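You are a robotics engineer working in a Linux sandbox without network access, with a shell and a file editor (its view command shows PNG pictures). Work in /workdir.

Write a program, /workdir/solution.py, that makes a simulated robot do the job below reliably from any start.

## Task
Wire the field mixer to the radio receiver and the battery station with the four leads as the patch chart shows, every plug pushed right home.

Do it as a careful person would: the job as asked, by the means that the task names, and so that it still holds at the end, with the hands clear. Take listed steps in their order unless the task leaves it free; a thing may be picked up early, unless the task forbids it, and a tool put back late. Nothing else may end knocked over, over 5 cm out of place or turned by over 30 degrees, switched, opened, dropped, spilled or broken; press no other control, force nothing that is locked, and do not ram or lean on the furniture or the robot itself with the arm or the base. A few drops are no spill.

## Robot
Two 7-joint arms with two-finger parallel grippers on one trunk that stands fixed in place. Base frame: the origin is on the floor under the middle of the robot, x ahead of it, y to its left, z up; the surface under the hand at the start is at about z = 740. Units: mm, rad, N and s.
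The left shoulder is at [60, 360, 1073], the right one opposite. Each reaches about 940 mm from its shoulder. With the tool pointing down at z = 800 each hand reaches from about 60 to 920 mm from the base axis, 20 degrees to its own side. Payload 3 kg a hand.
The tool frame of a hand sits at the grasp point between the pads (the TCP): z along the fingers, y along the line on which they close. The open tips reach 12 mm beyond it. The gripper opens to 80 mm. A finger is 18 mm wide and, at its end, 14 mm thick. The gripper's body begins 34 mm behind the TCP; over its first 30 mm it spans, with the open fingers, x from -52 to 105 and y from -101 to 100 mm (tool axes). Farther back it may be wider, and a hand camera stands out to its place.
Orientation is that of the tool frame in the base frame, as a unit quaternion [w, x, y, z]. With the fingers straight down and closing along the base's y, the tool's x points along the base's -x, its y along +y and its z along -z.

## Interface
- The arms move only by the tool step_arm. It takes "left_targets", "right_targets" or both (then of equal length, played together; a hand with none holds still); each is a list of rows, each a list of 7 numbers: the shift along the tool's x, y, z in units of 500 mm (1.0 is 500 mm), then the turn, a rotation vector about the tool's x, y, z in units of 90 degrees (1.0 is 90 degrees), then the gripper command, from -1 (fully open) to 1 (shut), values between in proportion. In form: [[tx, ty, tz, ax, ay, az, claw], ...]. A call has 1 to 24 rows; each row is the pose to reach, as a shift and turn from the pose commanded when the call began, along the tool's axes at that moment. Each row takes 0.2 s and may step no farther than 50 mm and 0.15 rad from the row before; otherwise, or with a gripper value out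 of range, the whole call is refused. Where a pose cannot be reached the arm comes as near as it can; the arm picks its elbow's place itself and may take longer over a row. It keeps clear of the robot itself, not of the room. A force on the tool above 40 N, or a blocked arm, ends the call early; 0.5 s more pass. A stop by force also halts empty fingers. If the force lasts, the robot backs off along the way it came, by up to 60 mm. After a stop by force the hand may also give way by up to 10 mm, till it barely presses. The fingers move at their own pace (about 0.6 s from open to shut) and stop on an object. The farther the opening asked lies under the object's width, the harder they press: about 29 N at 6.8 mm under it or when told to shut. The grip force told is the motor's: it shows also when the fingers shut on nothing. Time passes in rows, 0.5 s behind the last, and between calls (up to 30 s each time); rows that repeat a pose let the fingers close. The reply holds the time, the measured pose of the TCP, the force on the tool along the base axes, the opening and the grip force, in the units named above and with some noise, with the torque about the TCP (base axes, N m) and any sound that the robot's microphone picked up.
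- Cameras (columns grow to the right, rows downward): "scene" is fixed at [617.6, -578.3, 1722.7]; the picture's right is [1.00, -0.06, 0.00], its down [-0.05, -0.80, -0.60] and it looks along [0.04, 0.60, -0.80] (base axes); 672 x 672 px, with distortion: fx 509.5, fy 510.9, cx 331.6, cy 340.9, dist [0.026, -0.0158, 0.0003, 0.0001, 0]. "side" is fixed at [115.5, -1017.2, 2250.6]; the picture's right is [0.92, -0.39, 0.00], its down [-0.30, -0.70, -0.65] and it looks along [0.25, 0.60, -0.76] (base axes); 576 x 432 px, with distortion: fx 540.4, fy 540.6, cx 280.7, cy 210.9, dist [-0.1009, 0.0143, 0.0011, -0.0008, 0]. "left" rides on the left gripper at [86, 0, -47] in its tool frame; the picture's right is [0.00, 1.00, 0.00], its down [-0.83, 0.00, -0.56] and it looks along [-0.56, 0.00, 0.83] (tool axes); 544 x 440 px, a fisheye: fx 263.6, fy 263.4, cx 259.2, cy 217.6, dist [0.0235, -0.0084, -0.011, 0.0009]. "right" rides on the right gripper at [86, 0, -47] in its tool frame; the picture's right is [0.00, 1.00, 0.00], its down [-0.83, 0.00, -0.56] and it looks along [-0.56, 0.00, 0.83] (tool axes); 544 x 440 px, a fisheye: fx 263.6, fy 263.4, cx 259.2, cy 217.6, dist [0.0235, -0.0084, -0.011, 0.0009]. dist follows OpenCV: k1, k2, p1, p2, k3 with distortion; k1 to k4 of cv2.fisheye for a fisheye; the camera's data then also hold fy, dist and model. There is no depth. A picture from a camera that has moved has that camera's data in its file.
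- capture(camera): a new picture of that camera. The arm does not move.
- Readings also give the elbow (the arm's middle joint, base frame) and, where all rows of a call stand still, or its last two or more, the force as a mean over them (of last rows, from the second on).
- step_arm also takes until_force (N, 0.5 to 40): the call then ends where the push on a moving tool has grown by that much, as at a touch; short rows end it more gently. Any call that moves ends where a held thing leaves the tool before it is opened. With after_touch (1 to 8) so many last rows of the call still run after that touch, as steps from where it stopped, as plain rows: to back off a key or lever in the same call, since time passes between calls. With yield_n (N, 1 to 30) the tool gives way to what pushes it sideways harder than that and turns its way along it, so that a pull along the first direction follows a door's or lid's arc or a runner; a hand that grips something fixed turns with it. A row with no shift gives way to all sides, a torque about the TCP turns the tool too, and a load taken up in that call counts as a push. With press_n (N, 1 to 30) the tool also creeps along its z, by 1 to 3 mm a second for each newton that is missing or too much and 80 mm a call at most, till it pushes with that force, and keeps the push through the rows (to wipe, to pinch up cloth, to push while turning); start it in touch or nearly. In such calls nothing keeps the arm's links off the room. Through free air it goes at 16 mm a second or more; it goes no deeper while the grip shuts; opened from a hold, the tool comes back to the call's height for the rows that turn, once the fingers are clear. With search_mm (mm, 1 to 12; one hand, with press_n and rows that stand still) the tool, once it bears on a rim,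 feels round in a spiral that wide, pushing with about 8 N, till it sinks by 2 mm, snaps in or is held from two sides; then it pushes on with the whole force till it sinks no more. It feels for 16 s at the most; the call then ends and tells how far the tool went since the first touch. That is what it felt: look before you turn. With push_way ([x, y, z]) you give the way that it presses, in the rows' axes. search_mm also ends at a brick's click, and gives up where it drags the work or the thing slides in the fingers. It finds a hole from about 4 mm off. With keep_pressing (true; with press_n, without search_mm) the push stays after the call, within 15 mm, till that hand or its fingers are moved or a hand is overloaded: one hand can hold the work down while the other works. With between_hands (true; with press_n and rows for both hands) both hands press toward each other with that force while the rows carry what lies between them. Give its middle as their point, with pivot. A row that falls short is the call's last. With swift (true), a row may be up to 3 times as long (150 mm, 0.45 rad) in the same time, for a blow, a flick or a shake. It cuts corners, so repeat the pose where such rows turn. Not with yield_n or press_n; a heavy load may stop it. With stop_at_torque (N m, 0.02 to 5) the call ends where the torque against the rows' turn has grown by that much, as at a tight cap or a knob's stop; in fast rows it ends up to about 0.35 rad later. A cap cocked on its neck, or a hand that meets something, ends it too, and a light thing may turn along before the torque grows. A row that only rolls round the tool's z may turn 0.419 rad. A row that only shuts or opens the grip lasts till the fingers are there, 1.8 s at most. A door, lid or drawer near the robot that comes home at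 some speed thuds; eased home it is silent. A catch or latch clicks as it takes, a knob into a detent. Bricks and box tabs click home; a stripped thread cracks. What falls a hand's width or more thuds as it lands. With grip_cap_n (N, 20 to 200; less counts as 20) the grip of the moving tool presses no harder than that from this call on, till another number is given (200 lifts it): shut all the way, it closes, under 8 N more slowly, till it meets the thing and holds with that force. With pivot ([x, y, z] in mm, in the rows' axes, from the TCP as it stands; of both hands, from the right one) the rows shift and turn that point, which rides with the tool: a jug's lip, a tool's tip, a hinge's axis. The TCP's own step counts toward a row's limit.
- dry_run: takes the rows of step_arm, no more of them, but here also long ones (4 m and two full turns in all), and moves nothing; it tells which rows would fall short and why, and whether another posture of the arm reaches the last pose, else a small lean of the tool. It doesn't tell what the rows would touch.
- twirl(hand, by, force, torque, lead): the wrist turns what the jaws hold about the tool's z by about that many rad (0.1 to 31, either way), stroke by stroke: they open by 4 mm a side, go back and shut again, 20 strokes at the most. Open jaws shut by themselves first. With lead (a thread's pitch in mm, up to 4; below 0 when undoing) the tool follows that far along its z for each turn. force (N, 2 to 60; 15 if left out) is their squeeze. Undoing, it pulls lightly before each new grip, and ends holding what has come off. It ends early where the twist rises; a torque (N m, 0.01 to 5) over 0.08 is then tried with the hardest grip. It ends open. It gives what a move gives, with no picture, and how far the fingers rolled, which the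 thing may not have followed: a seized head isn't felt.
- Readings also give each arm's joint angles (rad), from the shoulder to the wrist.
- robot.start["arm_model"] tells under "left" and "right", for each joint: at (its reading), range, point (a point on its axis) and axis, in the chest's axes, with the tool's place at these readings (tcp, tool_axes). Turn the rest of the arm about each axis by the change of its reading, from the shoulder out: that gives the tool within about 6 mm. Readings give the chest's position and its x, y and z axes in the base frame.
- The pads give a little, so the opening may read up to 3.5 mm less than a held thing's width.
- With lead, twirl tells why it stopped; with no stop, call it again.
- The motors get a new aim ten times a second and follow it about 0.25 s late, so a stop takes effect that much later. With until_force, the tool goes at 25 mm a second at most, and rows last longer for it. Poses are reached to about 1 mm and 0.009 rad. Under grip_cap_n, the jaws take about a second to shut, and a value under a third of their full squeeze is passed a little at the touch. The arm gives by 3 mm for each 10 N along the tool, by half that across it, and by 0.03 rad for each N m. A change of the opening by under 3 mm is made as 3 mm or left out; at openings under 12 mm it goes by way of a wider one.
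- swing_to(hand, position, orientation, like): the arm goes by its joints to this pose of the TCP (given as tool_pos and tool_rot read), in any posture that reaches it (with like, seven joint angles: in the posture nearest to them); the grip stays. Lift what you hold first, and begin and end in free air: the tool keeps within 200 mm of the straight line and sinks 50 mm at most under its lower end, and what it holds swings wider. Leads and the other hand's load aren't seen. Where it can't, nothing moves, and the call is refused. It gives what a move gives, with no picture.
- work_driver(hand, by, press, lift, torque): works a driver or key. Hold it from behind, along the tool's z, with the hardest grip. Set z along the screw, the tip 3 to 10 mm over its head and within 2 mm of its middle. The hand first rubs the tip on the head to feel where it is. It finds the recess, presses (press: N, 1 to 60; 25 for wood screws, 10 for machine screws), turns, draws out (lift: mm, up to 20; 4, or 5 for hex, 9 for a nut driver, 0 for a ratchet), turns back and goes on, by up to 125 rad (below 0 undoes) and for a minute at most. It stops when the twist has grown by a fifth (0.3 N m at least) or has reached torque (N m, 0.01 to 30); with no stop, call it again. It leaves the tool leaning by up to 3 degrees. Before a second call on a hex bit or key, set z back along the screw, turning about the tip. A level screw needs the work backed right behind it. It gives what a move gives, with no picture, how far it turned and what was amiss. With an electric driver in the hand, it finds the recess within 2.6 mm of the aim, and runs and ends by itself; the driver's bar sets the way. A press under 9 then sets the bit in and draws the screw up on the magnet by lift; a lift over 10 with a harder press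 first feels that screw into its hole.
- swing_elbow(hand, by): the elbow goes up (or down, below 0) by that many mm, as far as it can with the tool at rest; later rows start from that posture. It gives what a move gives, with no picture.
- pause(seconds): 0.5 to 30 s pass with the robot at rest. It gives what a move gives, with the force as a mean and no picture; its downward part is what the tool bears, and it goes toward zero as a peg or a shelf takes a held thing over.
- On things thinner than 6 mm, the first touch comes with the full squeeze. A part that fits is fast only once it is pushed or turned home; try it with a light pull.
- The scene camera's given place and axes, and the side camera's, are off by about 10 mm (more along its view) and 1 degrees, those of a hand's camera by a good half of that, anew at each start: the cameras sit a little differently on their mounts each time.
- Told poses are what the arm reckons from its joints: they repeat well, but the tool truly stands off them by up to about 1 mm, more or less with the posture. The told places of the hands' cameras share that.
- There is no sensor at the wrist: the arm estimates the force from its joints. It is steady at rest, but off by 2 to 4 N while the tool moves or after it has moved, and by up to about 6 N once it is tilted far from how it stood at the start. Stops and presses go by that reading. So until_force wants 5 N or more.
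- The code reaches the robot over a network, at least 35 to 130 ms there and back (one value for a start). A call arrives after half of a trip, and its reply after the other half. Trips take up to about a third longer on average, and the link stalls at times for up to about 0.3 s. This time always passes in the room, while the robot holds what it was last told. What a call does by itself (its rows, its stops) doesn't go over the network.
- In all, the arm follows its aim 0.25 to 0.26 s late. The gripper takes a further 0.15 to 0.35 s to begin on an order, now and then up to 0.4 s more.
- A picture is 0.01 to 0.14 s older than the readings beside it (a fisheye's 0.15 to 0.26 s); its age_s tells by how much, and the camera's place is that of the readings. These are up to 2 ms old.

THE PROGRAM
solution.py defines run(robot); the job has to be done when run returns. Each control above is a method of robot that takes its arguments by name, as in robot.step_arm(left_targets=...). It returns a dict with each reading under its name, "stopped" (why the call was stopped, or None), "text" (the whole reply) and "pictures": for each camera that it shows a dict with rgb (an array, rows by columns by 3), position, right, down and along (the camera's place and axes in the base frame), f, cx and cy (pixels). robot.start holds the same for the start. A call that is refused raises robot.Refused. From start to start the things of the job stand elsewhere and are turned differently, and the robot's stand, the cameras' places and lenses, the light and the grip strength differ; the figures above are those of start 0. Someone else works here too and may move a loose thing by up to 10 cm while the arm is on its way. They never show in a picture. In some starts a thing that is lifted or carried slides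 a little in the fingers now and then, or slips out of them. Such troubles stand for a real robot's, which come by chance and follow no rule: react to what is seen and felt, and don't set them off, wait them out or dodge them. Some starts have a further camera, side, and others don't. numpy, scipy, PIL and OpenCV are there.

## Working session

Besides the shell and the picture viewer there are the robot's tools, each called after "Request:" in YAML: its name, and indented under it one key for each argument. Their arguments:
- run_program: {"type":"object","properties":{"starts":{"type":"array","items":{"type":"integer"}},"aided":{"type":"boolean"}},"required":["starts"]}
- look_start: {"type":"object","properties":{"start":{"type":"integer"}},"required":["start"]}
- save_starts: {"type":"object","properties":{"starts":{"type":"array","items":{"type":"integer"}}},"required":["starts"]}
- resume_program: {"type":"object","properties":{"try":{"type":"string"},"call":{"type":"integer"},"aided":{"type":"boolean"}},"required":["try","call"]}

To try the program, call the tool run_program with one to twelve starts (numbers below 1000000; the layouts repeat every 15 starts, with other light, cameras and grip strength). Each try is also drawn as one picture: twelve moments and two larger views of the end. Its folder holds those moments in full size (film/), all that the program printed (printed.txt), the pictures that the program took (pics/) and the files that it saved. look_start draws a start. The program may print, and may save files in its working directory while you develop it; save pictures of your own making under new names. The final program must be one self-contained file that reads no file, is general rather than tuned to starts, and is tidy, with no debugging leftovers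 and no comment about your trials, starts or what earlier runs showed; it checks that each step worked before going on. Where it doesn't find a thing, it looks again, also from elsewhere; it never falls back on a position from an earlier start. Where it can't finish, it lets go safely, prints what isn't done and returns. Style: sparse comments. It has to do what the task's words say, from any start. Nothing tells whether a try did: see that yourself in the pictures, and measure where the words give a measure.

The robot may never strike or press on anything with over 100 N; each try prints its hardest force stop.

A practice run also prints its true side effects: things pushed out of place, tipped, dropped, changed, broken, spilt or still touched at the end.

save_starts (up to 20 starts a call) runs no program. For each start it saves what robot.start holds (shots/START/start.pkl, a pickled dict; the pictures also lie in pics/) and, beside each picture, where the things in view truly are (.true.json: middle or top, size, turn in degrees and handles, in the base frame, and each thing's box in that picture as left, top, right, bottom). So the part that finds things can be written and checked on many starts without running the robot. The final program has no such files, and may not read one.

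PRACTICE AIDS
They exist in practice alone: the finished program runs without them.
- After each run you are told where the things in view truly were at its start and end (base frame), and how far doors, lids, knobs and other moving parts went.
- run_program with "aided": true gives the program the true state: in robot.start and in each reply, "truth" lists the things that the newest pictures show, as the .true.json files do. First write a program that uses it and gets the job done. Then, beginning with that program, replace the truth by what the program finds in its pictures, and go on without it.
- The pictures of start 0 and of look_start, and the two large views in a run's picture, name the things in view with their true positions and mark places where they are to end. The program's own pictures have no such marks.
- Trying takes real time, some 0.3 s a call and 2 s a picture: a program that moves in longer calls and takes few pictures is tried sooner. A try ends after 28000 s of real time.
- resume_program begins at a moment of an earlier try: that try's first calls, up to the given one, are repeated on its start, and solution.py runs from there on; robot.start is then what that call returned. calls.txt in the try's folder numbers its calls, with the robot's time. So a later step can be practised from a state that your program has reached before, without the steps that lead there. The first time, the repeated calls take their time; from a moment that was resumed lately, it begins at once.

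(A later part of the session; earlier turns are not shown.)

```bash
cd /workdir/dev; cat p/50_job.py | head -420
```

```text
class Job:
    def __init__(self, robot):
        self.left, self.right = Arm(robot, "left"), Arm(robot, "right")
        self.mishaps = (Setback, robot.Refused)
        self.board, self.devices, self.wiring = None, {}, {}
        self.gaps, self.snaps = {}, collections.Counter()
        self.clues, self.turned = {}, set()
        self.setbacks = 0

    @property
    def table(self):
        return self.board.place[2] - SOCKET_HEIGHT if self.board else TABLE

    def surface(self, point):
        if point is None:
            return self.table
        left, out = self.board.local(point)
        return self.table + BOARD_THICKNESS * (abs(left) < 400 and -110 < out < 181)

    def spot(self, left, out, height):
        return self.board.point(left, out, height - SOCKET_HEIGHT)

    def socket(self, end, out=0.0, up=0.0):
        return self.devices[end[0]].point(SOCKETS[end[0]][end[1]], out, up)

    def colour_of(self, end):
        return next(colour for colour, ends in self.wiring.items() if end in ends)

    def partner(self, end):
        return next(other for other in self.wiring[self.colour_of(end)] if other != end)

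    def side_of(self, end):
        """1 if the socket lies to the left of its partner, else -1."""
        return np.sign(self.board.local(self.socket(end))[0] - self.board.local(self.socket(self.partner(end)))[0])

    def is_home(self, end):
        return end in self.gaps and (self.gaps[end] < HOME_GAP or self.gaps[end] < 3 and self.snaps[end] > 1)

    def other(self, arm):
        return self.right if arm is self.left else self.left

    def pusher(self, end):
        """The arm that leaves room for the other to hold the device down."""
        return self.right if end[0] != "receiver" and SOCKETS[end[0]][end[1]] < -30 else self.left

    def twist_for(self, arm, end):
        """How far the hand has to roll about a plug to reach that socket with it, or None if it can't."""
        held = Plug("white", [GRIP_BACK, 0, -7, 0, 0])
        for twist in range(0, -36 * arm.side, -5 * arm.side):
            if arm.spare_reach(arm.pose_for(self.socket(end), self.devices[end[0]].heading, twist, held)) > 20 - abs(twist) * 0.4:
                return twist
        return None

    def arm_for(self, end):
        return self.left if self.twist_for(self.pusher(end), end) is None else self.pusher(end)

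    def variation(self):
        """A number that changes with each setback, so that a new try differs from the last."""
        return (0, 1, -1)[self.setbacks % 3]

    def travel(self, arm, pose, **options):
        """Goes up, across and down to the pose, with the other arm out of the way."""
        if self.other(arm).pose[2] < 1040 or abs(self.other(arm).pose[1]) < 450:
            self.park(self.other(arm))
        self.hop(arm, pose, **options)

    def hop(self, arm, pose, **options):
        height = max(TRAVEL_HEIGHT, min(arm.pose[2], pose[2]))
        way_points = [arm.within_reach(pose_at([*p[:2], max(p[2], height)], *p[3:])) for p in (arm.pose, pose)]
        arm.go(*way_points, pose, **options)

    def park(self, arm):
        self.hop(arm, pose_at([400, 620 if arm is self.left else -480, 1050], 0))

    def survey(self):
        """Finds the devices, checks both hand cameras against their sockets and reads the chart."""
        left, right = self.left, self.right
        left.width = 0
        self.travel(left, pose_at([500 - 40 * abs(self.variation()), 250 + 60 * self.variation(), 960], 0, 20), settle=2)
        spots = ring_spots(left.look("panel"), TABLE + SOCKET_HEIGHT)
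        mixer = Device("mixer", [700, 250, TABLE + SOCKET_HEIGHT, 0])
        spots = mixer.match(spots, 500)
        self.devices = {"mixer": mixer}
        for name in ("receiver", "station"):
            self.devices[name] = Device(name, [*mixer.point(DEVICE_OFFSETS[name]), mixer.heading])
        self.devices["receiver"].match(spots, 130)
        calibrate(left, [mixer, self.devices["receiver"]], 100)
        self.board = Device("mixer", mixer.place)
        left.width = 0
        left.go(pose_at(mixer.point(0, 100, 200), mixer.heading, 20))
        for sideways, out, lean in ((0, -20, 36), (50, 0, 32), (-50, 0, 40), (0, 50, 36)):
            left.go(pose_at(mixer.point(sideways, out, 230), mixer.heading, lean), settle=2)
            wiring = read_chart(left.look("chart"), mixer)
            if wiring:
                break
        else:
            raise Setback("the patch chart could not be read")
        left.go(pose_at(mixer.point(0, 100, 230), mixer.heading))
        station = self.devices["station"]
        self.travel(right, pose_at(station.point(0, 200, 130), station.heading, 20), settle=2)
        station.match(ring_spots(right.look("panel"), station.place[2]), 150)
        calibrate(right, [station, Device("mixer", mixer.place)], 20)
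        self.wiring = wiring

    def loose_plugs(self, view, colour):
        """The plugs of that colour that lie in view, without those that sit in sockets."""
        eye, found = view.frame()[0], []
        seated = [self.socket(end, self.gaps[end] + BARREL / 2) - eye for end in self.wiring[colour] if end in self.gaps]
        for plug in spot_plugs(view, colour, self.surface):
            middle = plug.point(-BARREL / 2)
            left, out = self.board.local(middle)
            ray = (middle - eye) / np.linalg.norm(middle - eye)
            if (out > 10 or abs(left) > 370) and all(np.linalg.norm(np.cross(ray, s)) > 22 for s in seated):
                found.append(plug)
        log("plugs", colour, [(p.place[:4].round(), round(float(p.score), 2)) for p in found])  #DBG
        return found

    def find(self, colour, end):
        """Looks for the lead's loose plugs, first where they should be, then all over the table."""
        own = self.arm_for(end)
        clue = self.clues.get(colour, (own, LOOKOUTS[own is self.right]))
        lookouts = sorted(LOOKOUTS, key=lambda point: np.linalg.norm(np.subtract(point, clue[1][:2])))
        for k, (arm, point) in enumerate([clue] + [(self.left if p[1] > 0 else self.right, p) for p in lookouts]):
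            arm.width = 0
            pose = pose_at([*point[:2], self.table + (230 if k else 260)], 30 * self.variation() * (k > 0), -5)
            self.travel(arm, arm.within_reach(pose), settle=1)
            plugs = self.loose_plugs(arm.look("find " + colour), colour)
            if plugs:
                self.clues[colour] = arm, point
                return plugs
        self.inspect_lead(colour)
        raise Setback(f"no loose {colour} plug is in sight")

    def grasp_pose(self, arm, plug):
        point = plug.point(-GRIP_BACK)
        height = self.surface(point) + fingertip_drop(LEAN)
        return pose_at([*point[:2], height], arm.nearest_heading(point, plug.heading), LEAN)

    def spare_for(self, arm, plug):
        return arm.spare_reach(self.grasp_pose(arm, plug)) - 12

    def leaves_untwisted(self, arm, plug, end):
        """Whether the wrist can turn the plug to its socket the way round that bends the lead into a plain U."""
        bend = 120 * self.side_of(end)
        return abs(self.grasp_pose(arm, plug)[3] - bend - wrap(plug.heading - bend)) < 25

    def look_closer(self, arm, plug):
        """Goes over the plug and measures it, following it if it lies elsewhere by now."""
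        for attempt in range(3):
            grasp = self.grasp_pose(arm, plug)
            above = arm.within_reach(pose_at(grasp[:3] + way(grasp[3]) * 25 + UP * 62, grasp[3]), 5)
            if self.board.local(above)[1] < 110 and abs(self.board.local(above)[0]) < 420:
                above = shifted(above, UP * 25)
            self.travel(arm, above, settle=3)
            view = arm.look("above")
            seen = self.loose_plugs(view, plug.colour)
            if not seen:
                break
            nearest = min(seen, key=lambda p: np.linalg.norm(p.place[:3] - plug.place[:3]))
            moved = np.linalg.norm(nearest.place[:3] - plug.place[:3]) > 20 or abs(wrap(nearest.heading - plug.heading)) > 30
            plug, share = fit_plug(view, nearest, np.array([5, 5, 0.01, 10, 0.01]))
            log("closer", plug.place, share, moved, true_offset(plug))  #DBG
            if not moved:
                return plug
        raise Setback(f"the {plug.colour} plug is no longer there")

    def pick(self, arm, plug):
        arm.width = 2 * plug.kind.radius + 14
        plug = self.look_closer(arm, plug)
        grasp = self.grasp_pose(arm, plug)
        if arm.spare_reach(grasp) < 5:
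            raise Setback(f"the {plug.colour} plug is out of reach")
        arm.width += 0.3 * abs(wrap(grasp[3] - plug.heading))
        arm.lower(shifted(grasp, UP * 0.3))
        arm.grip(0)
        ahead = np.linalg.norm(plug.place[:2] - arm.pose[:2])
        below = arm.pose[2] - grasp[2] + fingertip_drop(LEAN) - plug.kind.radius
        arm.held = Plug(plug.colour, [ahead, 0, -below, 0, 0])
        log("held0", arm.held.place, arm.opening, arm.spare_reach(grasp))  #DBG
        self.check_grip(arm)
        inward = way(heading_of(self.spot(0, 150, 0) - arm.pose[:3]))
        arm.go(shifted(arm.pose, UP * 15), shifted(arm.pose, UP * 50 + inward * 10), step=15)
        self.check_grip(arm)

    def check_grip(self, arm):
        if not -4 < arm.opening - 2 * arm.held.kind.radius < 0.5:
            raise Setback(f"the {arm.held.colour} plug is not in the fingers")

    def check_hold(self, arm, view):
        """Allows for a small slide in the fingers and gives up on a large one."""
        self.check_grip(arm)
        held, pin = arm.held, arm.held.kind.pin
        seen, share = None, -1
        for up, pitch in itertools.product((0, 4, -4, 8), (0, 10, -10, 20)):
            guess = Plug(held.colour, held.place + [0, 0, up, 0, pitch]).carried(IN_HAND, arm.pose)
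            plug, found = fit_plug(view, guess, np.array([0.01, 0.7, 2, 1, 5]), sides=False)
            if found > share + 0.15:
                seen, share = plug.carried(arm.pose, IN_HAND), found
        rise, tilt = seen.point(pin)[2] - held.point(pin)[2], seen.place[4] - held.place[4] - 1
        log("held", seen.place, "share", share, "rise", rise, "tilt", tilt, arm.opening, true_offset(arm.holding()))  #DBG
        if share < 0.55 or abs(seen.place[4]) > 8 or not -11.5 < seen.place[2] < -2:
            raise Setback(f"the {held.colour} plug has slid in the fingers")
        if abs(rise - 0.8) > 1.8 or abs(tilt) > 3:
            held.place[[2, 4]] = seen.place[2] - 0.5, seen.place[4] - 1

    def rake(self, arm, plug):
        """Draws a plug that lies too far out towards the arm with the shut fingers."""
        middle = plug.point(-BARREL / 2)
        inward = way(heading_of(arm.shoulder - middle))
        start = pose_at(middle - inward * 18, arm.nearest_heading(middle, heading_of(inward)), RAKE_LEAN)
        start[2] = self.surface(middle) + fingertip_drop(RAKE_LEAN)
        log("rake", start, arm.spare_reach(start), self.spare_for(arm, plug))  #DBG
        if arm.spare_reach(start) < 0:
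            raise Setback(f"the {plug.colour} plug is out of reach")
        arm.width = 0
        self.travel(arm, shifted(start, UP * 40))
        arm.lower(shifted(start, UP * 2))
        arm.move(shifted(arm.pose, inward * (40 - self.spare_for(arm, plug))), step=6, until_force=12)
        arm.go(shifted(arm.pose, UP * 8 - inward * 6), shifted(arm.pose, UP * 60), step=15)

    def spread(self, arm, end):
        """Lifts the lead clear of the others and lays its second plug on the table before the mixer."""
        left, heading = self.board.local(self.socket(end))[0], self.board.heading
        across = left + 100 if end == ORDER[0] else left - 200 * self.side_of(end)
        arm.go(arm.within_reach(pose_at([*arm.pose[:2], self.table + 500], arm.pose[3], LEAN), 25), step=35, eased=True)
        outside(arm, "hang")  #DBG
        over = arm.within_reach(pose_at(self.spot(across, 195, 500), heading, LEAN), 25)
        arm.go(over, step=30, eased=True, settle=6)
        self.clues[arm.held.colour] = arm, over[:3] - way(heading) * 70
        self.check_grip(arm)
        arm.go(shifted(over, UP * -40), self.panel_pose(end), step=20)
        outside(arm, "laid"); log("laid", true_plugs(arm.held.colour), over[:3])  #DBG

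    def put_down(self, arm, end):
        """Lays the held plug on the table before its socket, where both hands reach it."""
        side, colour = self.side_of(end), arm.held.colour
        front = self.spot(self.board.local(self.socket(end))[0] - 20 * side, 240, arm.held.kind.radius)
        heading = arm.nearest_heading(front, self.board.heading + 40 * side)
        pose = arm.within_reach(pose_at([*(front - way(heading) * GRIP_BACK)[:2], self.table + fingertip_drop(LEAN)], heading, LEAN))
        self.clues[colour] = self.arm_for(end), pose[:3]
        lift = max(0, self.table + 110 - arm.pose[2])
        arm.go(shifted(arm.pose, UP * lift), shifted(pose, UP * 95), step=25)
        arm.lower(shifted(pose, UP * 2))
        self.let_go(arm)

    def let_go(self, arm):
        arm.grip(24)
        arm.held = None
        arm.back_off(35)

    def panel_pose(self, end):
        """From here the hand sees the device's sockets, past a held plug and its cable."""
        device = self.devices[end[0]]
        left = SOCKETS[end[0]][end[1]] - (20 if end[0] == "mixer" else 35) * np.sign(SOCKETS[end[0]][end[1]])
        return pose_at(device.point(left + 12 * self.variation(), 170, 100), device.heading, 20)

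    def find_hole(self, view, end):
        device = self.devices[end[0]]
        pixel = find_ring(view, self.socket(end), way(device.heading + 90), 6)
        if pixel is None:
            raise Setback(f"the {end[0]}'s socket {end[1]} is not in sight")
        return device.on_face(view, pixel)

    def insert(self, arm, end):
        device, pin = self.devices[end[0]], arm.held.kind.pin
        twist = self.twist_for(arm, end) or 0
        arm.go(shifted(arm.pose, UP * max(0, self.table + 110 - arm.pose[2])), self.panel_pose(end), step=25, settle=2)
        self.check_grip(arm)
        sightings = device.relocate(arm.look("panel"))
        log("dev", device.place, len(sightings), true_device(device))  #DBG
        below = way(device.heading + 90) * np.sin(np.radians(twist)) - UP * np.cos(np.radians(twist))
        arm.go(arm.pose_for(self.socket(end, 64) + 10 * below, device.heading, twist), step=25, settle=3)
        view = arm.look("aim")
        self.check_hold(arm, view)
        device.refit(sightings + device.sightings(view, 6))
        hole = self.find_hole(view, end)
        log("hole", hole, hole - self.socket(end), device.place)  #DBG
        hole = hole + MISAIM.pop(end, 0)  #DBG
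        inward = way(device.heading)
        arm.go(arm.pose_for(hole - inward * (pin + 12), device.heading, twist), step=20)
        arm.go(arm.pose_for(hole - inward * (pin + 4), device.heading, twist), step=3, settle=2)
        arm.tare = arm.force
        if self.push(arm, end, hole, LIGHT_PUSH) > pin - 2.5:
            arm.look("rim")  #DBG
            arm.move(arm.pose, arm.pose, press_n=7, search_mm=4, push_way=(attitude(arm.pose).T @ inward).tolist())
            log("search", arm.text[-300:])  #DBG
            if self.push(arm, end, hole, LIGHT_PUSH) > pin - 2.5:
                raise Setback(f"the {arm.held.colour} plug missed its socket")
        self.gaps[end], self.snaps[end] = arm.held.kind.stall, 0
        self.drive(arm, end, hole)

    def push(self, arm, end, hole, limit):
        """Pushes the held plug straight in till the force reaches the limit; tells how far it then stands out."""
        inward, stall = way(self.devices[end[0]].heading), arm.held.kind.stall

        def gap():
            return (hole - arm.holding().place[:3]) @ inward

        def lead():
            return (arm.aim - arm.pose)[:3] @ inward

        goal, force = stall if limit < FIRM_PUSH and gap() > stall - 3 else 0, 0
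        while force < limit and gap() - lead() > goal - 2 - limit / 3 and lead() < 12:
            arm.press(inward * limit, steer=arm.exerted() @ inward > 3.5)
            self.check_grip(arm)
            force = arm.exerted() @ inward
            log("push", gap(), lead(), force, arm.exerted(), (arm.aim - arm.pose)[:3], "snap" in arm.text, (arm.stopped or "")[:60])  #DBG
            if arm.stopped:
                break
            if "snap" in arm.text:
                self.snaps[end] += 1
                goal, force, limit = 0, 0, LIGHT_PUSH + 2
        reached = gap()
        arm.play([pose_at(arm.pose[:3] + inward * 0.5, *arm.aim[3:])] * 2)
        return reached

    def drive(self, arm, end, hole):
        """Pushes the gripped plug as far home as the device can be kept still for, and lets go."""
        if end[1] in ("TC", "DC") and arm is self.pusher(end):
            holder = self.other(arm)
            try:
                self.hold_down(holder, end)
                self.push(arm, end, hole, FIRM_PUSH)
            finally:
                holder.move(shifted(holder.pose, UP * 60 + way(holder.pose[3]) * 50), step=15)
                self.park(holder)
        elif end[0] == "mixer" and abs(SOCKETS["mixer"][end[1]]) < 30:
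            self.push(arm, end, hole, FIRM_PUSH)
        self.let_go(arm)

    def hold_down(self, arm, end):
        """Presses the shut fingers on the front of the device's top, beside the hand that pushes."""
        device, (apart, lean) = self.devices[end[0]], HOLDS[end[0]]
        heading = device.heading + 90 * arm.side
        point = device.point(SOCKETS[end[0]][end[1]] + apart * arm.side, -12, TOPS[end[0]] + fingertip_drop(lean) - 2)
        pose = pose_at(point, heading, -lean)
        arm.width = 0
        self.hop(arm, shifted(pose, UP * 60 + way(heading) * 50))
        arm.go(shifted(pose, UP * 3), step=15, settle=2)
        arm.tare = arm.force
        arm.play(arm.path(arm.aim, shifted(pose, -UP * 7), step=1))
        for _ in range(8):
            if arm.stopped or arm.exerted()[2] < -22:
                break
            arm.press(-UP * 26 - way(device.heading) * 4)
        log("hold", arm.pose - pose, arm.exerted(), (arm.aim - arm.pose)[:3], arm.spare_reach(pose)); outside(arm, "hold")  #DBG
        if arm.exerted()[2] > -12 or abs(arm.pose[2] - pose[2]) > 8:
            raise Setback(f"the {device.name} could not be held down")

    def take_hold(self, arm, end):
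        """Grips a plug that droops out of its socket, leaning as far as the reach asks, and sets it level."""
        colour, gap, heading = self.colour_of(end), self.gaps[end], self.devices[end[0]].heading
        front = self.socket(end, gap)
        for share in np.linspace(0, 1, 9):
            held, twist = Plug(colour, [0, 0, -3, 0, -24 * share]), -28 * share * arm.side
            held.place[:3] = held.point(GRIP_BACK + 3 * share)
            grasp = arm.pose_for(front, heading, twist, held)
            if arm.spare_reach(grasp) > 16:
                break
        arm.width = 26
        arm.go(shifted(grasp, -30 * attitude(grasp)[:, 2]), step=20, settle=1)
        arm.go(grasp, step=6, settle=2)
        log("regrip", share, arm.spare_reach(grasp), arm.pose - grasp, arm.force)  #DBG
        arm.tare = arm.force
        arm.grip(0)
        plug = Plug(colour, [*self.socket(end), heading, 14 / max(held.kind.pin - gap, 3)])
        plug.place[:3] = plug.point(-gap)
        arm.held = plug.carried(arm.pose, IN_HAND)
        self.check_grip(arm)
        arm.play([arm.pose_for(front, heading, twist)] * 3)
        arm.look("regrip"); log("levelled", arm.exerted(), true_offset(arm.holding()))  #DBG

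    def pinch(self, arm, end):
        """Works a jack past the spring with one finger behind its barrel, while the other holds the device's top."""
        device, gap = self.devices[end[0]], self.gaps[end]
        beside = way(device.heading + 90) * (12.0 + 0.7 * self.variation())

        def pose(out, aside=0.0, up=0.0):
            rear = self.socket(end, out + BARREL, -2.5)
            span = self.socket(end, -16, TOPS[end[0]]) - rear
            arm.width = np.linalg.norm(span)
            middle = rear + span / 2 + beside * (1 + aside / 12) + UP * up
            level = pose_at(middle, device.heading - 90, 0, np.degrees(np.arcsin(span[2] / arm.width)))
            return shifted(level, -12 * attitude(level)[:, 2])

        arm.go(pose(gap + 4, 4, 45), step=25)
        arm.go(pose(gap + 4, 4, 3), step=10, settle=1)
        arm.go(pose(gap + 4, 0, 3), settle=2)
        for out in gap + np.arange(4, -11, -3.6):
            arm.play([pose(out, 0, -7)] * 4)
            self.snaps[end] += "snap" in arm.text
            arm.look("pinch"); log("pinch", out, arm.opening - arm.width, arm.force, (arm.pose - arm.aim)[:3], true_gap(self.colour_of(end), self.socket(end)), true_device(device))  #DBG
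        arm.play([pose(gap, 1, 0)] * 3)
        arm.go(pose(gap, 3, 4), pose(gap, 3, 50), step=10)

    def push_home(self, end):
        """Looks at a plug in its socket and, if it stands out, takes it a step further."""
        arm = self.pusher(end)
        self.inspect([end], arm)
        if end not in self.gaps or self.is_home(end):
            return
        if end[1] not in ("TC", "DC") and -3.2 < self.gaps[end] - KINDS[self.colour_of(end)].stall < 3.5:
            return self.pinch(arm, end)
        self.take_hold(arm, end)
        if end[1] not in ("TC", "DC"):
            self.push(arm, end, self.socket(end), LIGHT_PUSH + 1)
        self.drive(arm, end, self.socket(end))

    def inspect(self, ends, arm=None):
        """Measures how far the plugs stand out of these neighbouring sockets."""
        arm, device = arm or self.arm_for(ends[0]), self.devices[ends[0][0]]
        left = np.mean([SOCKETS[name][socket] for name, socket in ends])
        for attempt, sideways in enumerate((0, 20, -20)):
            if attempt:
                self.travel(arm, arm.within_reach(self.panel_pose(ends[0])), settle=2)
                device.relocate(arm.look("panel"))
            pose = arm.within_reach(pose_at(device.point(left + sideways, 35, 75), device.heading, 18))
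            arm.width = 26
            if np.linalg.norm(arm.pose[:3] - pose[:3]) < 70:
                arm.go(pose, settle=3)
```

```bash
cd /workdir/dev; sed -n 420,530p p/50_job.py; cat p/20_rings.py
```

```text
                arm.go(pose, settle=3)
            else:
                self.travel(arm, pose, settle=3)
            view = arm.look("check")
            sightings = device.sightings(view, 14)
            if len(sightings) < 2:
                continue
            device.refit(sightings)
            holes = {u: device.on_face(view, pixel) for _, u, pixel in sightings}
            gaps = {end: measure_gap(view, self.colour_of(end), holes.get(SOCKETS[end[0]][end[1]], self.socket(end)),
                                     device.heading) for end in ends}
            log("dev", device.place, len(sightings), true_device(device))  #DBG
            if None not in gaps.values() or attempt:
                self.gaps = {end: gap for end, gap in {**self.gaps, **gaps}.items() if gap is not None}
                return
        raise Setback(f"the {device.name}'s sockets are not in sight")

    def inspect_lead(self, colour):
        for end in self.wiring[colour]:
            self.inspect([end])

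    def inspect_all(self):
        for name, sockets in SOCKETS.items():
            for side in (1, -1) if name == "mixer" else (0,):
                ends = [end for ends in self.wiring.values() for end in ends
                        if end[0] == name and sockets[end[1]] * side >= 0]
                if ends:
                    self.inspect(ends)

    def advance(self, colour, end):
        """Takes the next step towards getting a plug home in that socket."""
        if end in self.gaps:
            return self.push_home(end)
        arm = self.arm_for(end)
        helper, first = self.other(arm), self.partner(end) not in self.gaps
        plug = max(self.find(colour, end), key=lambda p: self.spare_for(arm, p))
        awkward = not (first or colour in self.turned or self.leaves_untwisted(arm, plug, end))
        if self.spare_for(helper, plug) > 0 and (
                self.spare_for(arm, plug) < 0 or awkward and self.leaves_untwisted(helper, plug, end)):
            self.pick(helper, plug)
            self.put_down(helper, end)
            self.turned.add(colour)
        elif self.spare_for(arm, plug) < 0:
            self.rake(max((arm, helper), key=lambda a: self.spare_for(a, plug)), plug)
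        else:
            self.pick(arm, plug)
            if first:
                self.spread(arm, end)
            self.insert(arm, end)

    def recover(self, end):
        """Empties the hands and lifts them."""
        for arm in (self.left, self.right):
            try:
                if arm.held and arm.opening > 1.5 and end not in self.gaps:
                    if self.devices[end[0]].local(arm.pose)[1] < 90 and arm.pose[2] > self.table + 35:
                        arm.move(shifted(arm.pose, way(arm.pose[3]) * -50), step=10)
                    self.put_down(arm, end)
                elif arm.held and arm.opening <= 1.5:
                    self.clues[arm.held.colour] = arm, arm.pose[:3] - way(arm.pose[3]) * 40
            except self.mishaps as mishap:
                print(f"Setback: {mishap}.")
            if arm.held or arm.pose[2] < self.table + 110:
                arm.held = None
                arm.grip(24)
                arm.move(arm.within_reach(shifted(arm.pose, UP * 70), 0), step=15)

    def attempt(self, step, *arguments, end=None):
        snapshot(self, step.__name__, arguments)  #DBG
        try:
            step(*arguments)
            return True
        except self.mishaps as mishap:
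            print(f"Setback: {mishap}.")
            log("SETBACK", mishap); outside(self.left, "setback")  #DBG
            self.setbacks += 1
            self.recover(end)
            return False

    def missing(self):
        """The sockets that still want a plug home, in the order of work."""
        order = [(end, self.partner(end)) if end[0] == "receiver" else (end,) for end in ORDER if self.wiring]
        return [end for ends in order for end in ends if not self.is_home(end)]

    def wire(self, end):
        for _ in range(9):
            if not self.is_home(end) and max(self.left.time, self.right.time) < TIME_LIMIT:
                self.attempt(self.advance, self.colour_of(end), end, end=end)


def run(robot):
    job = Job(robot)
    job = restore(job)  #DBG
    for _ in range(5):
        if not job.wiring:
            job.attempt(job.survey)
    for _ in range(3 if job.wiring else 0):
        for end in job.missing():
            job.wire(end)
        if job.attempt(job.inspect_all) and not job.missing():
            break
    for arm in (job.left, job.right):
        job.attempt(job.park, arm)
    if not job.wiring:
        print("Not done: the devices or the patch chart could not be made out, so no lead is plugged in.")
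    for device, socket in job.missing():
        print(f"Not done: the {job.colour_of((device, socket))} plug is not home in the {device}'s socket {socket}.")
    outside(job.left, "end")  #DBG
def ring_scores(patch, pitch):
    """How much each point looks like the middle of a pale ring, by the upper half, which no plug hides."""
    margin = int(13 / pitch)
    padded = np.pad(cv2.GaussianBlur(patch, (0, 0), 0.6 / pitch), margin, mode="edge")

    def spoke(radius, angle):
        i, j = np.round(way(angle)[:2] * radius / pitch).astype(int) + margin
        return padded[j:j + patch.shape[0], i:i + patch.shape[1]]

    pairs = [(spoke(RING_RADIUS - 1.7, angle), spoke(RING_RADIUS + 1.7, angle)) for angle in range(-20, 201, 20)]
    return np.sort([(inner - outer) / (inner + outer + 0.1) for inner, outer in pairs], 0)[1:5].mean(0)


def find_ring(view, guess, across, reach):
    """The pixel at the middle of the socket's pale ring near the guess, or None."""
    pitch, margin = 0.35, 42
    half = int(reach / pitch) + margin
    grid = np.arange(-half, half + 1) * pitch
    patch = view.sample(view.gray, guess + grid[None, :, None] * across + grid[:, None, None] * UP)
    _, score, _, (i, j) = cv2.minMaxLoc(ring_scores(patch, pitch)[margin:-margin, margin:-margin])
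    if score < RING_SCORE:
        return None
    centre = np.array([grid[i + margin], grid[j + margin]])
    spokes = np.array([way(angle)[:2] for angle in np.arange(0, 360, 7.5)])
    radii = np.arange(8.2, 13.01, 0.1)
    patch = cv2.GaussianBlur(patch, (0, 0), 1)
    for _ in range(2):
        points = (centre + spokes[:, None] * radii[None, :, None]) / pitch + half
        fall = np.maximum(-np.diff(ndimage.map_coordinates(patch, [points[..., 1], points[..., 0]], order=1)), 0)
        sharp = fall.max(1) > 0.5 * np.median(fall.max(1))
        fall = np.maximum(fall - 0.4 * fall.max(1, keepdims=True), 0)
        edge = fall @ (radii[1:] - 0.05) / (fall.sum(1) + 1e-9)
        fit = least_squares(lambda x: (spokes @ x[:2] + x[2] - edge) * sharp, [0, 0, RING_RADIUS],
                            loss="cauchy", f_scale=0.12)
        centre = centre + fit.x[:2]
    find_ring.dbg = score, np.mean(sharp & (np.abs(fit.fun) < 0.3)), fit.x[2]  #DBG
    if np.mean(sharp & (np.abs(fit.fun) < 0.3)) < 0.55:
        return None
    return view.project(guess + centre[0] * across + centre[1] * UP)


def ring_spots(view, height):
    """Everything that looks like a ring at socket height, as rows of x, y and a score."""
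    pitch, eye, spots = 0.7, view.frame()[0], []
    ys, zs = eye[1] + np.arange(-420, 420, pitch), height + np.arange(-32, 32, pitch)
    for x in eye[0] + np.arange(160, 560, 24):
        scores = ring_scores(view.sample(view.gray, np.stack(np.broadcast_arrays(x, ys[None], zs[:, None]), -1)), pitch)
        for j, i in np.argwhere((scores > RING_SCORE) & (scores == ndimage.maximum_filter(scores, 15))):
            ray = np.array([x, ys[i], zs[j]]) - eye
            spot = eye + ray * (height - eye[2]) / ray[2]
            if abs(spot[0] - x) < 18:
                spots.append([*spot[:2], scores[j, i]])
    kept = []
    for spot in sorted(spots, key=lambda s: -s[2]):
        if all(np.hypot(spot[0] - k[0], spot[1] - k[1]) > 12 for k in kept):
            kept.append(spot)
    return np.array(kept).reshape(-1, 3)


class Device:
    """A box, placed by the middle of its row of sockets and the heading into its face."""

    def __init__(self, name, place):
        self.name, self.place = name, np.array(place, float)
        self.offsets = np.array(list(SOCKETS[name].values()))

    @property
    def heading(self):
        return self.place[3]

    def point(self, left=0.0, out=0.0, up=0.0, place=None):
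        place = self.place if place is None else place
        return place[:3] + way(place[3] + 90) * left - way(place[3]) * out + UP * up

    def sightings(self, view, reach):
        eye = view.frame()[0]
        found = [(u, find_ring(view, self.point(u), way(self.heading + 90), reach)) for u in self.offsets
                 if abs(wrap(heading_of(self.point(u) - eye) - self.heading)) < 55]
        return [(view, u, pixel) for u, pixel in found if pixel is not None]

    def misfit(self, sightings, place, mount=None):
        return [view.project(self.point(u, place=place), mount) - pixel for view, u, pixel in sightings]

    def local(self, point):
        """How far a point lies to the left of the middle and out from the face."""
        offset = point[:3] - self.place[:3]
        return offset @ way(self.heading + 90), -offset @ way(self.heading)

    def refit(self, sightings):
        start = self.place
        fit = least_squares(lambda place: np.concatenate(
            self.misfit(sightings, place) + [(place - start) / [20, 20, 0.1, 3]]), start, loss="soft_l1", f_scale=0.5)
        self.place = fit.x

    def on_face(self, view, pixel):
        fit = least_squares(lambda x: view.project(self.point(x[0], 0, x[1])) - pixel, [0, 0])
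        return self.point(fit.x[0], 0, fit.x[1])

    def match(self, spots, reach):
        """Moves the device to the row of spots that fits its sockets; returns the spots left over."""
        best, span = None, self.offsets[0] - self.offsets[-1]
        for a, b in itertools.permutations(spots[:, :2], 2):
            heading, middle = heading_of(a - b) - 90, (a + b) / 2
            shift = np.linalg.norm(middle - self.place[:2])
            if abs(np.linalg.norm(a - b) / span - 1) > 0.09 or abs(wrap(heading)) > 30 or shift > reach:
                continue
            row = middle + self.offsets[:, None] / span * (a - b)
            gaps = np.linalg.norm(row[:, None] - spots[None, :, :2], axis=2)
            score = (spots[:, 2] * (gaps < 6)).max(1).sum() - shift / 1000
            if (gaps.min(1) < 6).sum() >= 0.8 * len(row) and (best is None or score > best[0]):
                best = score, [*middle, self.place[2], wrap(heading)], spots[gaps.min(0) > 15]
        if best is None:
            raise Setback(f"the {self.name} is not in sight")
        self.place = np.array(best[1])
        return best[2]

    def relocate(self, view):
        """Finds the device again, also where it has been moved; returns the sightings."""
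        sightings = self.sightings(view, 14)
        unmoved = sum(np.linalg.norm(self.on_face(view, pixel) - self.point(u)) < 4 for _, u, pixel in sightings)
        if 2 * unmoved < len(self.offsets):
            log("wide search", self.name, unmoved, len(sightings))  #DBG
            self.match(ring_spots(view, self.place[2]), 150)
            sightings = self.sightings(view, 10)
        self.refit(sightings)
        return sightings


def calibrate(arm, devices, left):
    """Fits the camera's mount and the devices' places to rings seen from many attitudes."""
    arm.width = 80
    seen = [[] for _ in devices]
    starts = [device.place.copy() for device in devices]

    def misfit(x):
        rows = [(x[:6] - arm.told_mount) / [20, 20, 20, 0.04, 0.04, 0.04]]
        for device, sightings, place, start in zip(devices, seen, x[6:].reshape(-1, 4), starts):
            rows += device.misfit(sightings, place, x[:6]) + [(place - start) / [60, 60, 30, 15]]
        return np.concatenate(rows)

    for shift, out, up, turn, lean, roll in (
            (0, 150, 110, 0, 8, 0), (60, 115, 62, -35, 0, 0), (0, 105, 70, 0, 10, 22), (0, 95, 60, 0, 28, 0),
            (0, 105, 70, 0, 10, -22), (-60, 115, 62, 35, 0, 0), (0, 75, 50, 0, -5, 0), (0, 65, 15, 0, 8, 0)):
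        arm.go(pose_at(devices[0].point(left + shift, out, up), devices[0].heading + turn, lean, roll), settle=3)
        view = arm.look("cal")
        for device, sightings in zip(devices, seen):
            sightings += device.sightings(view, 14)
        fit = least_squares(misfit, np.concatenate([arm.mount] + [device.place for device in devices]),
                            x_scale="jac", loss="soft_l1", f_scale=0.5)
        arm.mount[:] = fit.x[:6]
        for device, place in zip(devices, fit.x[6:].reshape(-1, 4)):
            device.place = place
    log("cal", arm.name, [len(s) for s in seen], fit.x[:3] - arm.told_mount[:3], np.degrees(fit.x[3:6]), fit.x[6:], np.median(np.abs(fit.fun)).round(2), np.abs(fit.fun).max().round(2))  #DBG
    if len(seen[0]) < 8 or np.median(np.abs(fit.fun)) > 0.5:
        raise Setback(f"the {arm.name} camera could not be checked against the sockets")
    band = np.array([way(angle) for angle in range(0, 360, 20)])[None, :, :2] @ [way(devices[0].heading + 90), UP]
    arm.white = np.median([view.sample(view.picture["rgb"], devices[0].point(u) + 7 * band)[0].mean(0)
                           for view, u, _ in seen[0]], 0)
```

```bash
cd /workdir/dev; cat p/30_chart.py p/40_plugs.py; cat build.py ed.py u.py; ls . ../runs
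```

```text
def read_chart(view, mixer):
    """The sockets that the chart's coloured lines join, as {colour: [(device, socket), ...]}, or None."""
    names = [(device, socket) for device in SOCKETS for socket in SOCKETS[device]]
    drawn = -np.array([DEVICE_OFFSETS[device] + SOCKETS[device][socket] for device, socket in names])
    share = (drawn - drawn[0]) / (drawn[-1] - drawn[0])
    slope = UP * 0.9 + way(mixer.heading) * 0.44
    sheet = view.sample(view.rgb, mixer.point(0, -290, 130)
                        - np.arange(-380, 380, 0.8)[None, :, None] * way(mixer.heading + 90)
                        - np.arange(-130, 130, 0.8)[:, None, None] * slope)
    sheet = cv2.GaussianBlur(sheet, (0, 0), 0.8)
    paper = cv2.GaussianBlur(cv2.morphologyEx(sheet, cv2.MORPH_CLOSE, np.ones((31, 31))), (0, 0), 6)
    tint = sheet / np.maximum(paper, 0.1)
    ink = (1 - tint.max(2)) * (paper.mean(2) > 0.5 * paper.mean(2).max())
    blobs = cv2.GaussianBlur(ink, (0, 0), 3.5) - cv2.GaussianBlur(ink, (0, 0), 9)
    nearby = ndimage.maximum_filter(blobs, 7)
    peaks = np.argwhere((blobs == nearby) & (blobs > 0.08))[:, ::-1].astype(float)

    def at(image, points):
        return ndimage.map_coordinates(image, [points[..., 1], points[..., 0]], order=1)

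    first, last = (peaks[k] for k in np.nonzero(
        (np.abs(peaks[None, :, 0] - peaks[:, None, 0] - 420) < 150)
        & (np.abs(peaks[None, :, 1] - peaks[:, None, 1]) < 45)))
    rows = np.concatenate([first[:, None] + (share + skew * share * (1 - share))[:, None] * (last - first)[:, None]
                           for skew in np.arange(-0.2, 0.21, 0.04)])
    gaps = (rows[:, 1:] + rows[:, :-1]) / 2
    scores = np.minimum(at(nearby, rows), 0.25).mean(1) - np.maximum(at(ink, gaps), 0).mean(1)
    for row in rows[np.argsort(-scores)[:5]]:
        dots = peaks[np.linalg.norm(row[:, None] - peaks[None], axis=2).argmin(1)]
        right = (dots[7] - dots[2]) / 5
        stub = (np.arange(-0.26, 0.27, 0.04)[:, None, None] * right
                + np.arange(0.74, 0.99, 0.04)[None, :, None] * [-right[1], right[0]])
        r, g, b = (at(tint[..., c], dots[:, None, None] + stub).mean(2) for c in range(3))
        marks = {"red": (r - g).max(1), "blue": (b - r).max(1), "yellow": (g - b).max(1)}
        marks["white"] = np.where(np.max(list(marks.values()), 0) < 0.15, np.ptp(r + g + b, axis=1), 0)
        wiring = {}
        for colour, mark in marks.items():
            order = np.argsort(-mark)
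            ends = [names[k] for k in sorted(order[:2])]
            if mark[order[1]] > max(0.15, 1.6 * mark[order[2]]) and [d for d, _ in ends].count("mixer") == 1:
                wiring[colour] = ends
        if len({end for ends in wiring.values() for end in ends}) == 8:
            return wiring
    return None


class Plug:
    """A plug, placed by the front of its barrel, its heading and how steeply it points up."""

    def __init__(self, colour, place):
        self.colour, self.kind, self.place = colour, KINDS[colour], np.array(place, float)

    @property
    def heading(self):
        return self.place[3]

    @property
    def axes(self):
        return Rotation.from_euler("ZY", [self.place[3], -self.place[4]], degrees=True).as_matrix()

    def point(self, along):
        return self.place[:3] + self.axes[:, 0] * along

    def carried(self, start, end):
        """The plug after the hand that holds it has gone from one pose to another."""
        turn = attitude(end) @ attitude(start).T
        axis = turn @ self.axes[:, 0]
        return Plug(self.colour, [*(end[:3] + turn @ (self.place[:3] - start[:3])),
                                  heading_of(axis), np.degrees(np.arcsin(axis[2]))])


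def spot_plugs(view, colour, surface):
    """Plugs of that colour lying in view; surface gives the height of what lies under a point."""
    kind, (eye, axes) = KINDS[colour], view.frame()
    grid = np.arange(-380.0, 380.0, 2.0)
    level = surface(None) + kind.radius
    floor = np.stack(np.broadcast_arrays(eye[0] + grid[:, None], eye[1] + grid[None], level), -1)
    rays = (floor - eye) / np.linalg.norm(floor - eye, axis=2, keepdims=True)
    ahead = rays @ axes[:, 2]
    clear = (ahead > 0.62) & (rays[..., 2] < -0.5) & (rays @ axes[:, 1] < 0.36 * ahead)
    amount, light = (cv2.GaussianBlur(image, (0, 0), 0.6) for image in (view.amount(colour), view.rgb.max(2)))
    above = view.sample(amount, floor)
    blobs = (cv2.GaussianBlur(above, (0, 0), 2.5) - cv2.GaussianBlur(above, (0, 0), 7)) * clear
    peaks = np.argwhere((blobs == ndimage.maximum_filter(blobs, 7)) & (blobs > 0.04))

    along, across = np.meshgrid(np.arange(-44.0, 33.0), np.arange(-20.0, 21.0), indexing="ij")
    s, t = along[8:-8, 7:-7], np.abs(across[8:-8, 7:-7])
    barrel, boot = (np.abs(s) < BARREL / 2 + 0.5) & (t < kind.radius + 0.5), (np.abs(s + 20.5) < 3) & (t < 2)
    template = cv2.GaussianBlur(np.float32(barrel + 0.7 * ((s < -25) & (t < 2.5))), (0, 0), 1.2)
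    found = []
    for i, j in peaks[np.argsort(-blobs[tuple(peaks.T)])][:20]:
        best = 0.0, floor[i, j], 0.0
        for turns in (np.arange(0, 360, 12), np.arange(-8, 9, 2)):
            _, centre, base = best
            for heading in base + turns:
                points = centre + along[..., None] * way(heading) + across[..., None] * way(heading + 90)
                patch = view.sample(amount, points)
                _, match, _, (b, a) = cv2.minMaxLoc(cv2.matchTemplate(patch, template, cv2.TM_CCOEFF_NORMED))
                window = np.s_[a:a + s.shape[0], b:b + s.shape[1]]
                bright = view.sample(light, points[window])
                dark = np.clip(1.35 - bright[boot].mean() / (np.median(bright[barrel]) + 0.02), 0.5, 1.1)
                pure = np.clip(np.median(patch[window][barrel]) / (0.3 * np.median(bright[barrel]) + 0.02), 0, 1)
                if match * dark ** 0.5 * pure > best[0]:
                    best = match * dark ** 0.5 * pure, points[a + 36, b + 13], heading
        score, centre, heading = best
        centre = eye + (centre - eye) * (surface(centre) + kind.radius - eye[2]) / (level - eye[2])
        found.append((score, Plug(colour, [*(centre + way(heading) * BARREL / 2), wrap(heading), 0])))
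    kept = []
    for score, plug in sorted(found, key=lambda f: -f[0]):
        plug.score = score  #DBG
        if score > 0.8 and all(np.linalg.norm(plug.point(-15) - k.point(-15)) > 11 for k in kept):
            kept.append(plug)
    return kept


def outline(plug, eye, sides):
    """Points on the edge of the barrel's colour as the eye sees it, and steps off it, in the plug's axes."""
    radius, sight = plug.kind.radius, (eye - plug.place[:3]) @ plug.axes
    facing = np.degrees(np.arctan2(sight[2], sight[1]))
    points, steps = [], []

    def arc(along, size, angles, spread, forward):
        for angle in angles:
            spoke = np.roll(way(facing + angle), 1)
            points.append(spoke * size + [along, 0, 0])
            steps.append(spoke * spread + [forward, 0, 0])

    for along in np.linspace(3 - BARREL, -3, 7 if sides else 0):
        arc(along, radius, (-85, 85), 1, 0)
    for along, outward, stem in ((0, 1, plug.kind.pin_radius), (-BARREL, -1, BOOT_RADIUS)):
        if (sight[0] - along) * outward > 0.15 * np.linalg.norm(sight):
            arc(along, stem, (-50, -25, 0, 25, 50), -1, 0)
            arc(along, radius - 0.3, (-125, -110, -95, 95, 110, 125) if sides else (-125, 125), 1, 0.2 * outward)
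        else:
            arc(along - 0.3 * outward, radius - 0.3, np.linspace(-60, 60, 9), 0.5, outward)
    return np.array(points), np.array(steps)


def fit_plug(view, guess, slack, sides=True):
    """Fits a plug to the colour's edges; returns it and the share of its edge that was found.

    Slack says how far the guess may be off: along, across and up, then in heading and pitch.
    """
    eye, amount = view.frame()[0], cv2.GaussianBlur(view.amount(guess.colour), (0, 0), 0.5)

    def placed(x):
        change = x * slack
        plug = Plug(guess.colour, guess.place + [*guess.axes @ change[:3], *change[3:]])
        plug.place[:3] += (plug.axes - guess.axes)[:, 0] * BARREL / 2
        return plug

    def pixels(x, points):
        plug = placed(x)
        return view.project(plug.place[:3] + points @ plug.axes.T)

    x = np.zeros(5)
    for reach in (3.5, 2.0, 1.4):
        points, steps = outline(placed(x), eye, sides)
        edge = pixels(x, points)
        normals = pixels(x, points + 0.2 * steps) - edge
        normals /= np.linalg.norm(normals, axis=1, keepdims=True)
        span = np.linspace(-1, 1, 41) * max(2.5, reach * view.picture["f"] / np.linalg.norm(guess.point(-15) - eye))
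        lines = (edge[:, None] + normals[:, None] * span[:, None]).astype(np.float32)
        fall = np.maximum(-np.diff(cv2.remap(amount, lines, None, cv2.INTER_CUBIC)), 0)
        span = (span[1:] + span[:-1]) / 2
        fall *= np.abs(span - span[fall.argmax(1), None]) < 2.5
        weight = np.clip(fall.sum(1) / (0.6 * np.median(fall.sum(1)) + 0.02), 0, 1) ** 2
        fall = np.maximum(fall - 0.4 * fall.max(1, keepdims=True), 0)
        shift = fall @ span / (fall.sum(1) + 1e-9)
        slopes = np.array([((pixels(x + 0.01 * unit, points) - edge) * normals).sum(1) / 0.01 for unit in np.eye(5)]).T
        step, left = np.zeros(5), np.zeros(len(shift))
        for _ in range(8):
            trust = weight / (1 + (left / (0.35 * reach)) ** 2) / 0.6 ** 2
            step = np.linalg.solve(slopes.T * trust @ slopes + np.eye(5), slopes.T @ (trust * shift) - x)
            left = shift - slopes @ step
        x = x + step
    plug = placed(x); plug.dbg = edge + normals * shift[:, None], pixels(x, points), weight  #DBG
    return plug, np.mean((np.abs(left) < 1.0) & (weight > 0.25))  #DBG
    return placed(x), np.mean((np.abs(left) < 1.0) & (weight > 0.25))


def measure_gap(view, colour, hole, heading):
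    """How far a plug of that colour stands out from being home in the hole, or None if there is none."""
    guesses = [Plug(colour, [*(hole - way(heading) * gap), heading, 0]) for gap in np.arange(0, KINDS[colour].pin, 5)]
    plug, share = max((fit_plug(view, guess, np.array([4, 0.3, 0.1, 1.5, 1])) for guess in guesses), key=lambda f: f[1])
    log("gap", colour, (hole - plug.place[:3]) @ way(heading), "share", share, "true", true_gap(colour, hole))  #DBG
    return (hole - plug.place[:3]) @ way(heading) if share > 0.42 else None


import sys,glob,re,pickle
# build.py debug [RUN:start CALL] [tail.py] -> solution.py (debug build); build.py final -> clean build; no argument -> lib only
parts=sorted(glob.glob('/workdir/dev/p/*.py')); A=sys.argv[1:]
s=''.join(open(p).read() for p in parts)
open('/workdir/dev/lib.py','w').write(s)
if A==['final']:
    s=''.join(open(p).read() for p in parts if '00_dbg' not in p)
    s=''.join(l for l in s.splitlines(True) if not l.rstrip().endswith('#DBG'))
    s=re.sub(r'\.look\([^()]*\)','.look()',s).replace('def look(self, tag=""):','def look(self):')
    open('/workdir/solution.py','w').write(s.rstrip()+'\n')
elif A:
    if len(A)>2:
        a=A[1].split(':'); d=glob.glob(f'/workdir/runs/{int(a[0]):03d}_start{a[1] if a[1:] else "*"}')[0]
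        with open(d+'/state.pk','rb') as f:
            while True:
                st=pickle.load(f)
                if st['call']==int(A[2]): break
        s=s.replace('RESUME=None','RESUME='+repr(pickle.dumps(st)))
        s=s.replace('picture = robot.start["pictures"][name]','picture = dict(position=np.zeros(3),right=[1,0,0],down=[0,1,0],along=[0,0,1])')
    for t in A:
        if t.endswith('.py'): s+='\n'+open(t).read()
    open('/workdir/solution.py','w').write(s)
compile(s,'solution.py','exec')
def sub(path, old, new):
    s=open(path).read(); assert s.count(old)==1,(path,old,s.count(old)); open(path,'w').write(s.replace(old,new))
def cut(path, a, b, new):
    s=open(path).read(); i=s.index(a); j=s.index(b,i); open(path,'w').write(s[:i]+new+s[j:])
D,B,R,C,P,J=['/workdir/dev/p/'+n+'.py' for n in('00_dbg','10_base','20_rings','30_chart','40_plugs','50_job')]
import pickle,glob,cv2,numpy as np,sys
sys.path.insert(0,'/workdir/dev')
import lib
from lib import *
lib.log=lambda *a:print('#',*[(f'{x:.2f}' if isinstance(x,(float,np.floating)) else x) for x in a])
def load(run):
    a=str(run).split(':'); d=glob.glob(f'/workdir/runs/{int(a[0]):03d}_start{a[1] if a[1:] else "*"}')[0]; out=[]
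    with open(d+'/log.pk','rb') as f:
        while True:
            try: out.append(pickle.load(f))
            except EOFError: break
    return out
def V(e,mount=None,white=None): return View(e['pic'],(e['mount'] if abs(e['mount'][2])>40 else e['mount']+[0,-44.3,-87.2,0,0,0]) if mount is None else mount,e.get('white',1.) if white is None else white,e['pose'])
def T(e,name): return [t for t in e['truth'] or [] if t['name']==name]
def sheet(ims,cols,path='/workdir/dev/a.png',labels=None):
    h=max(i.shape[0] for i in ims); w=max(i.shape[1] for i in ims); out=[]
    for k,i in enumerate(ims):
        i=np.clip(i,0,255).astype(np.uint8)
        if i.ndim==2: i=np.dstack([i]*3)
        o=np.zeros((h,w,3),np.uint8); o[:i.shape[0],:i.shape[1]]=i
        if labels: cv2.putText(o,str(labels[k]),(4,16),0,.55,(0,255,0),1,cv2.LINE_AA)
        out.append(o)
    while len(out)%cols: out.append(out[0]*0)
    cv2.imwrite(path,np.vstack([np.hstack(out[k:k+cols]) for k in range(0,len(out),cols)])[:,:,::-1])
def pic(e,sc=1):
    im=e['pic']['rgb']
    if e['cam'] in('left','right'): im=im[::-1,::-1]
    k=sc*544/im.shape[1] if e['cam'] in('left','right') else sc*440/im.shape[0]
    return cv2.resize(im,None,fx=k,fy=k,interpolation=cv2.INTER_AREA if k<1 else cv2.INTER_CUBIC)
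if __name__=='__main__':
    L=load(sys.argv[1]); sc=float(sys.argv[2]); cols=int(sys.argv[3]); ids=[]
    for a in sys.argv[4:]:
        if a.isdigit(): ids.append(int(a))
        elif '-' in a and a[0].isdigit(): ids+=range(int(a.split('-')[0]),min(len(L),int(a.split('-')[1])+1))
        else: ids+=[i for i,e in enumerate(L) if e['tag'].startswith(a)]
    sheet([pic(L[i],sc) for i in ids],cols,labels=[f"{i} {L[i]['tag']}" for i in ids])
.:
a.png
b.png
base.py
build.py
col.py
core0.py
ed.py
geo1.py
geo2.py
lay.py
lib.py
m_left0.png
m_left1.png
m_right0.png
m_right1.png
m_scene0.png
m_scene1.png
mont.py
old
old_rings.py
p
t_collect.py
t_full.py
t_pinch.py
t_x.py
t_y.py
top.py
u.py
view.py
x.py
z.py

../runs:
002_start0
003_start0
004_start0
005_start0
006_start0
007_start0
008_start0
009_start0
010_start16
010_start18
010_start20
010_start24
010_start27
010_start29
011_start19
012_start19
013_start19
014_start31
014_start33
015_start31
016_start31
017_start31
018_start31
019_start31
020_start31
021_start31
022_start31
023_start31
024_start31
025_start31
026_start31
027_start31
028_start31
```

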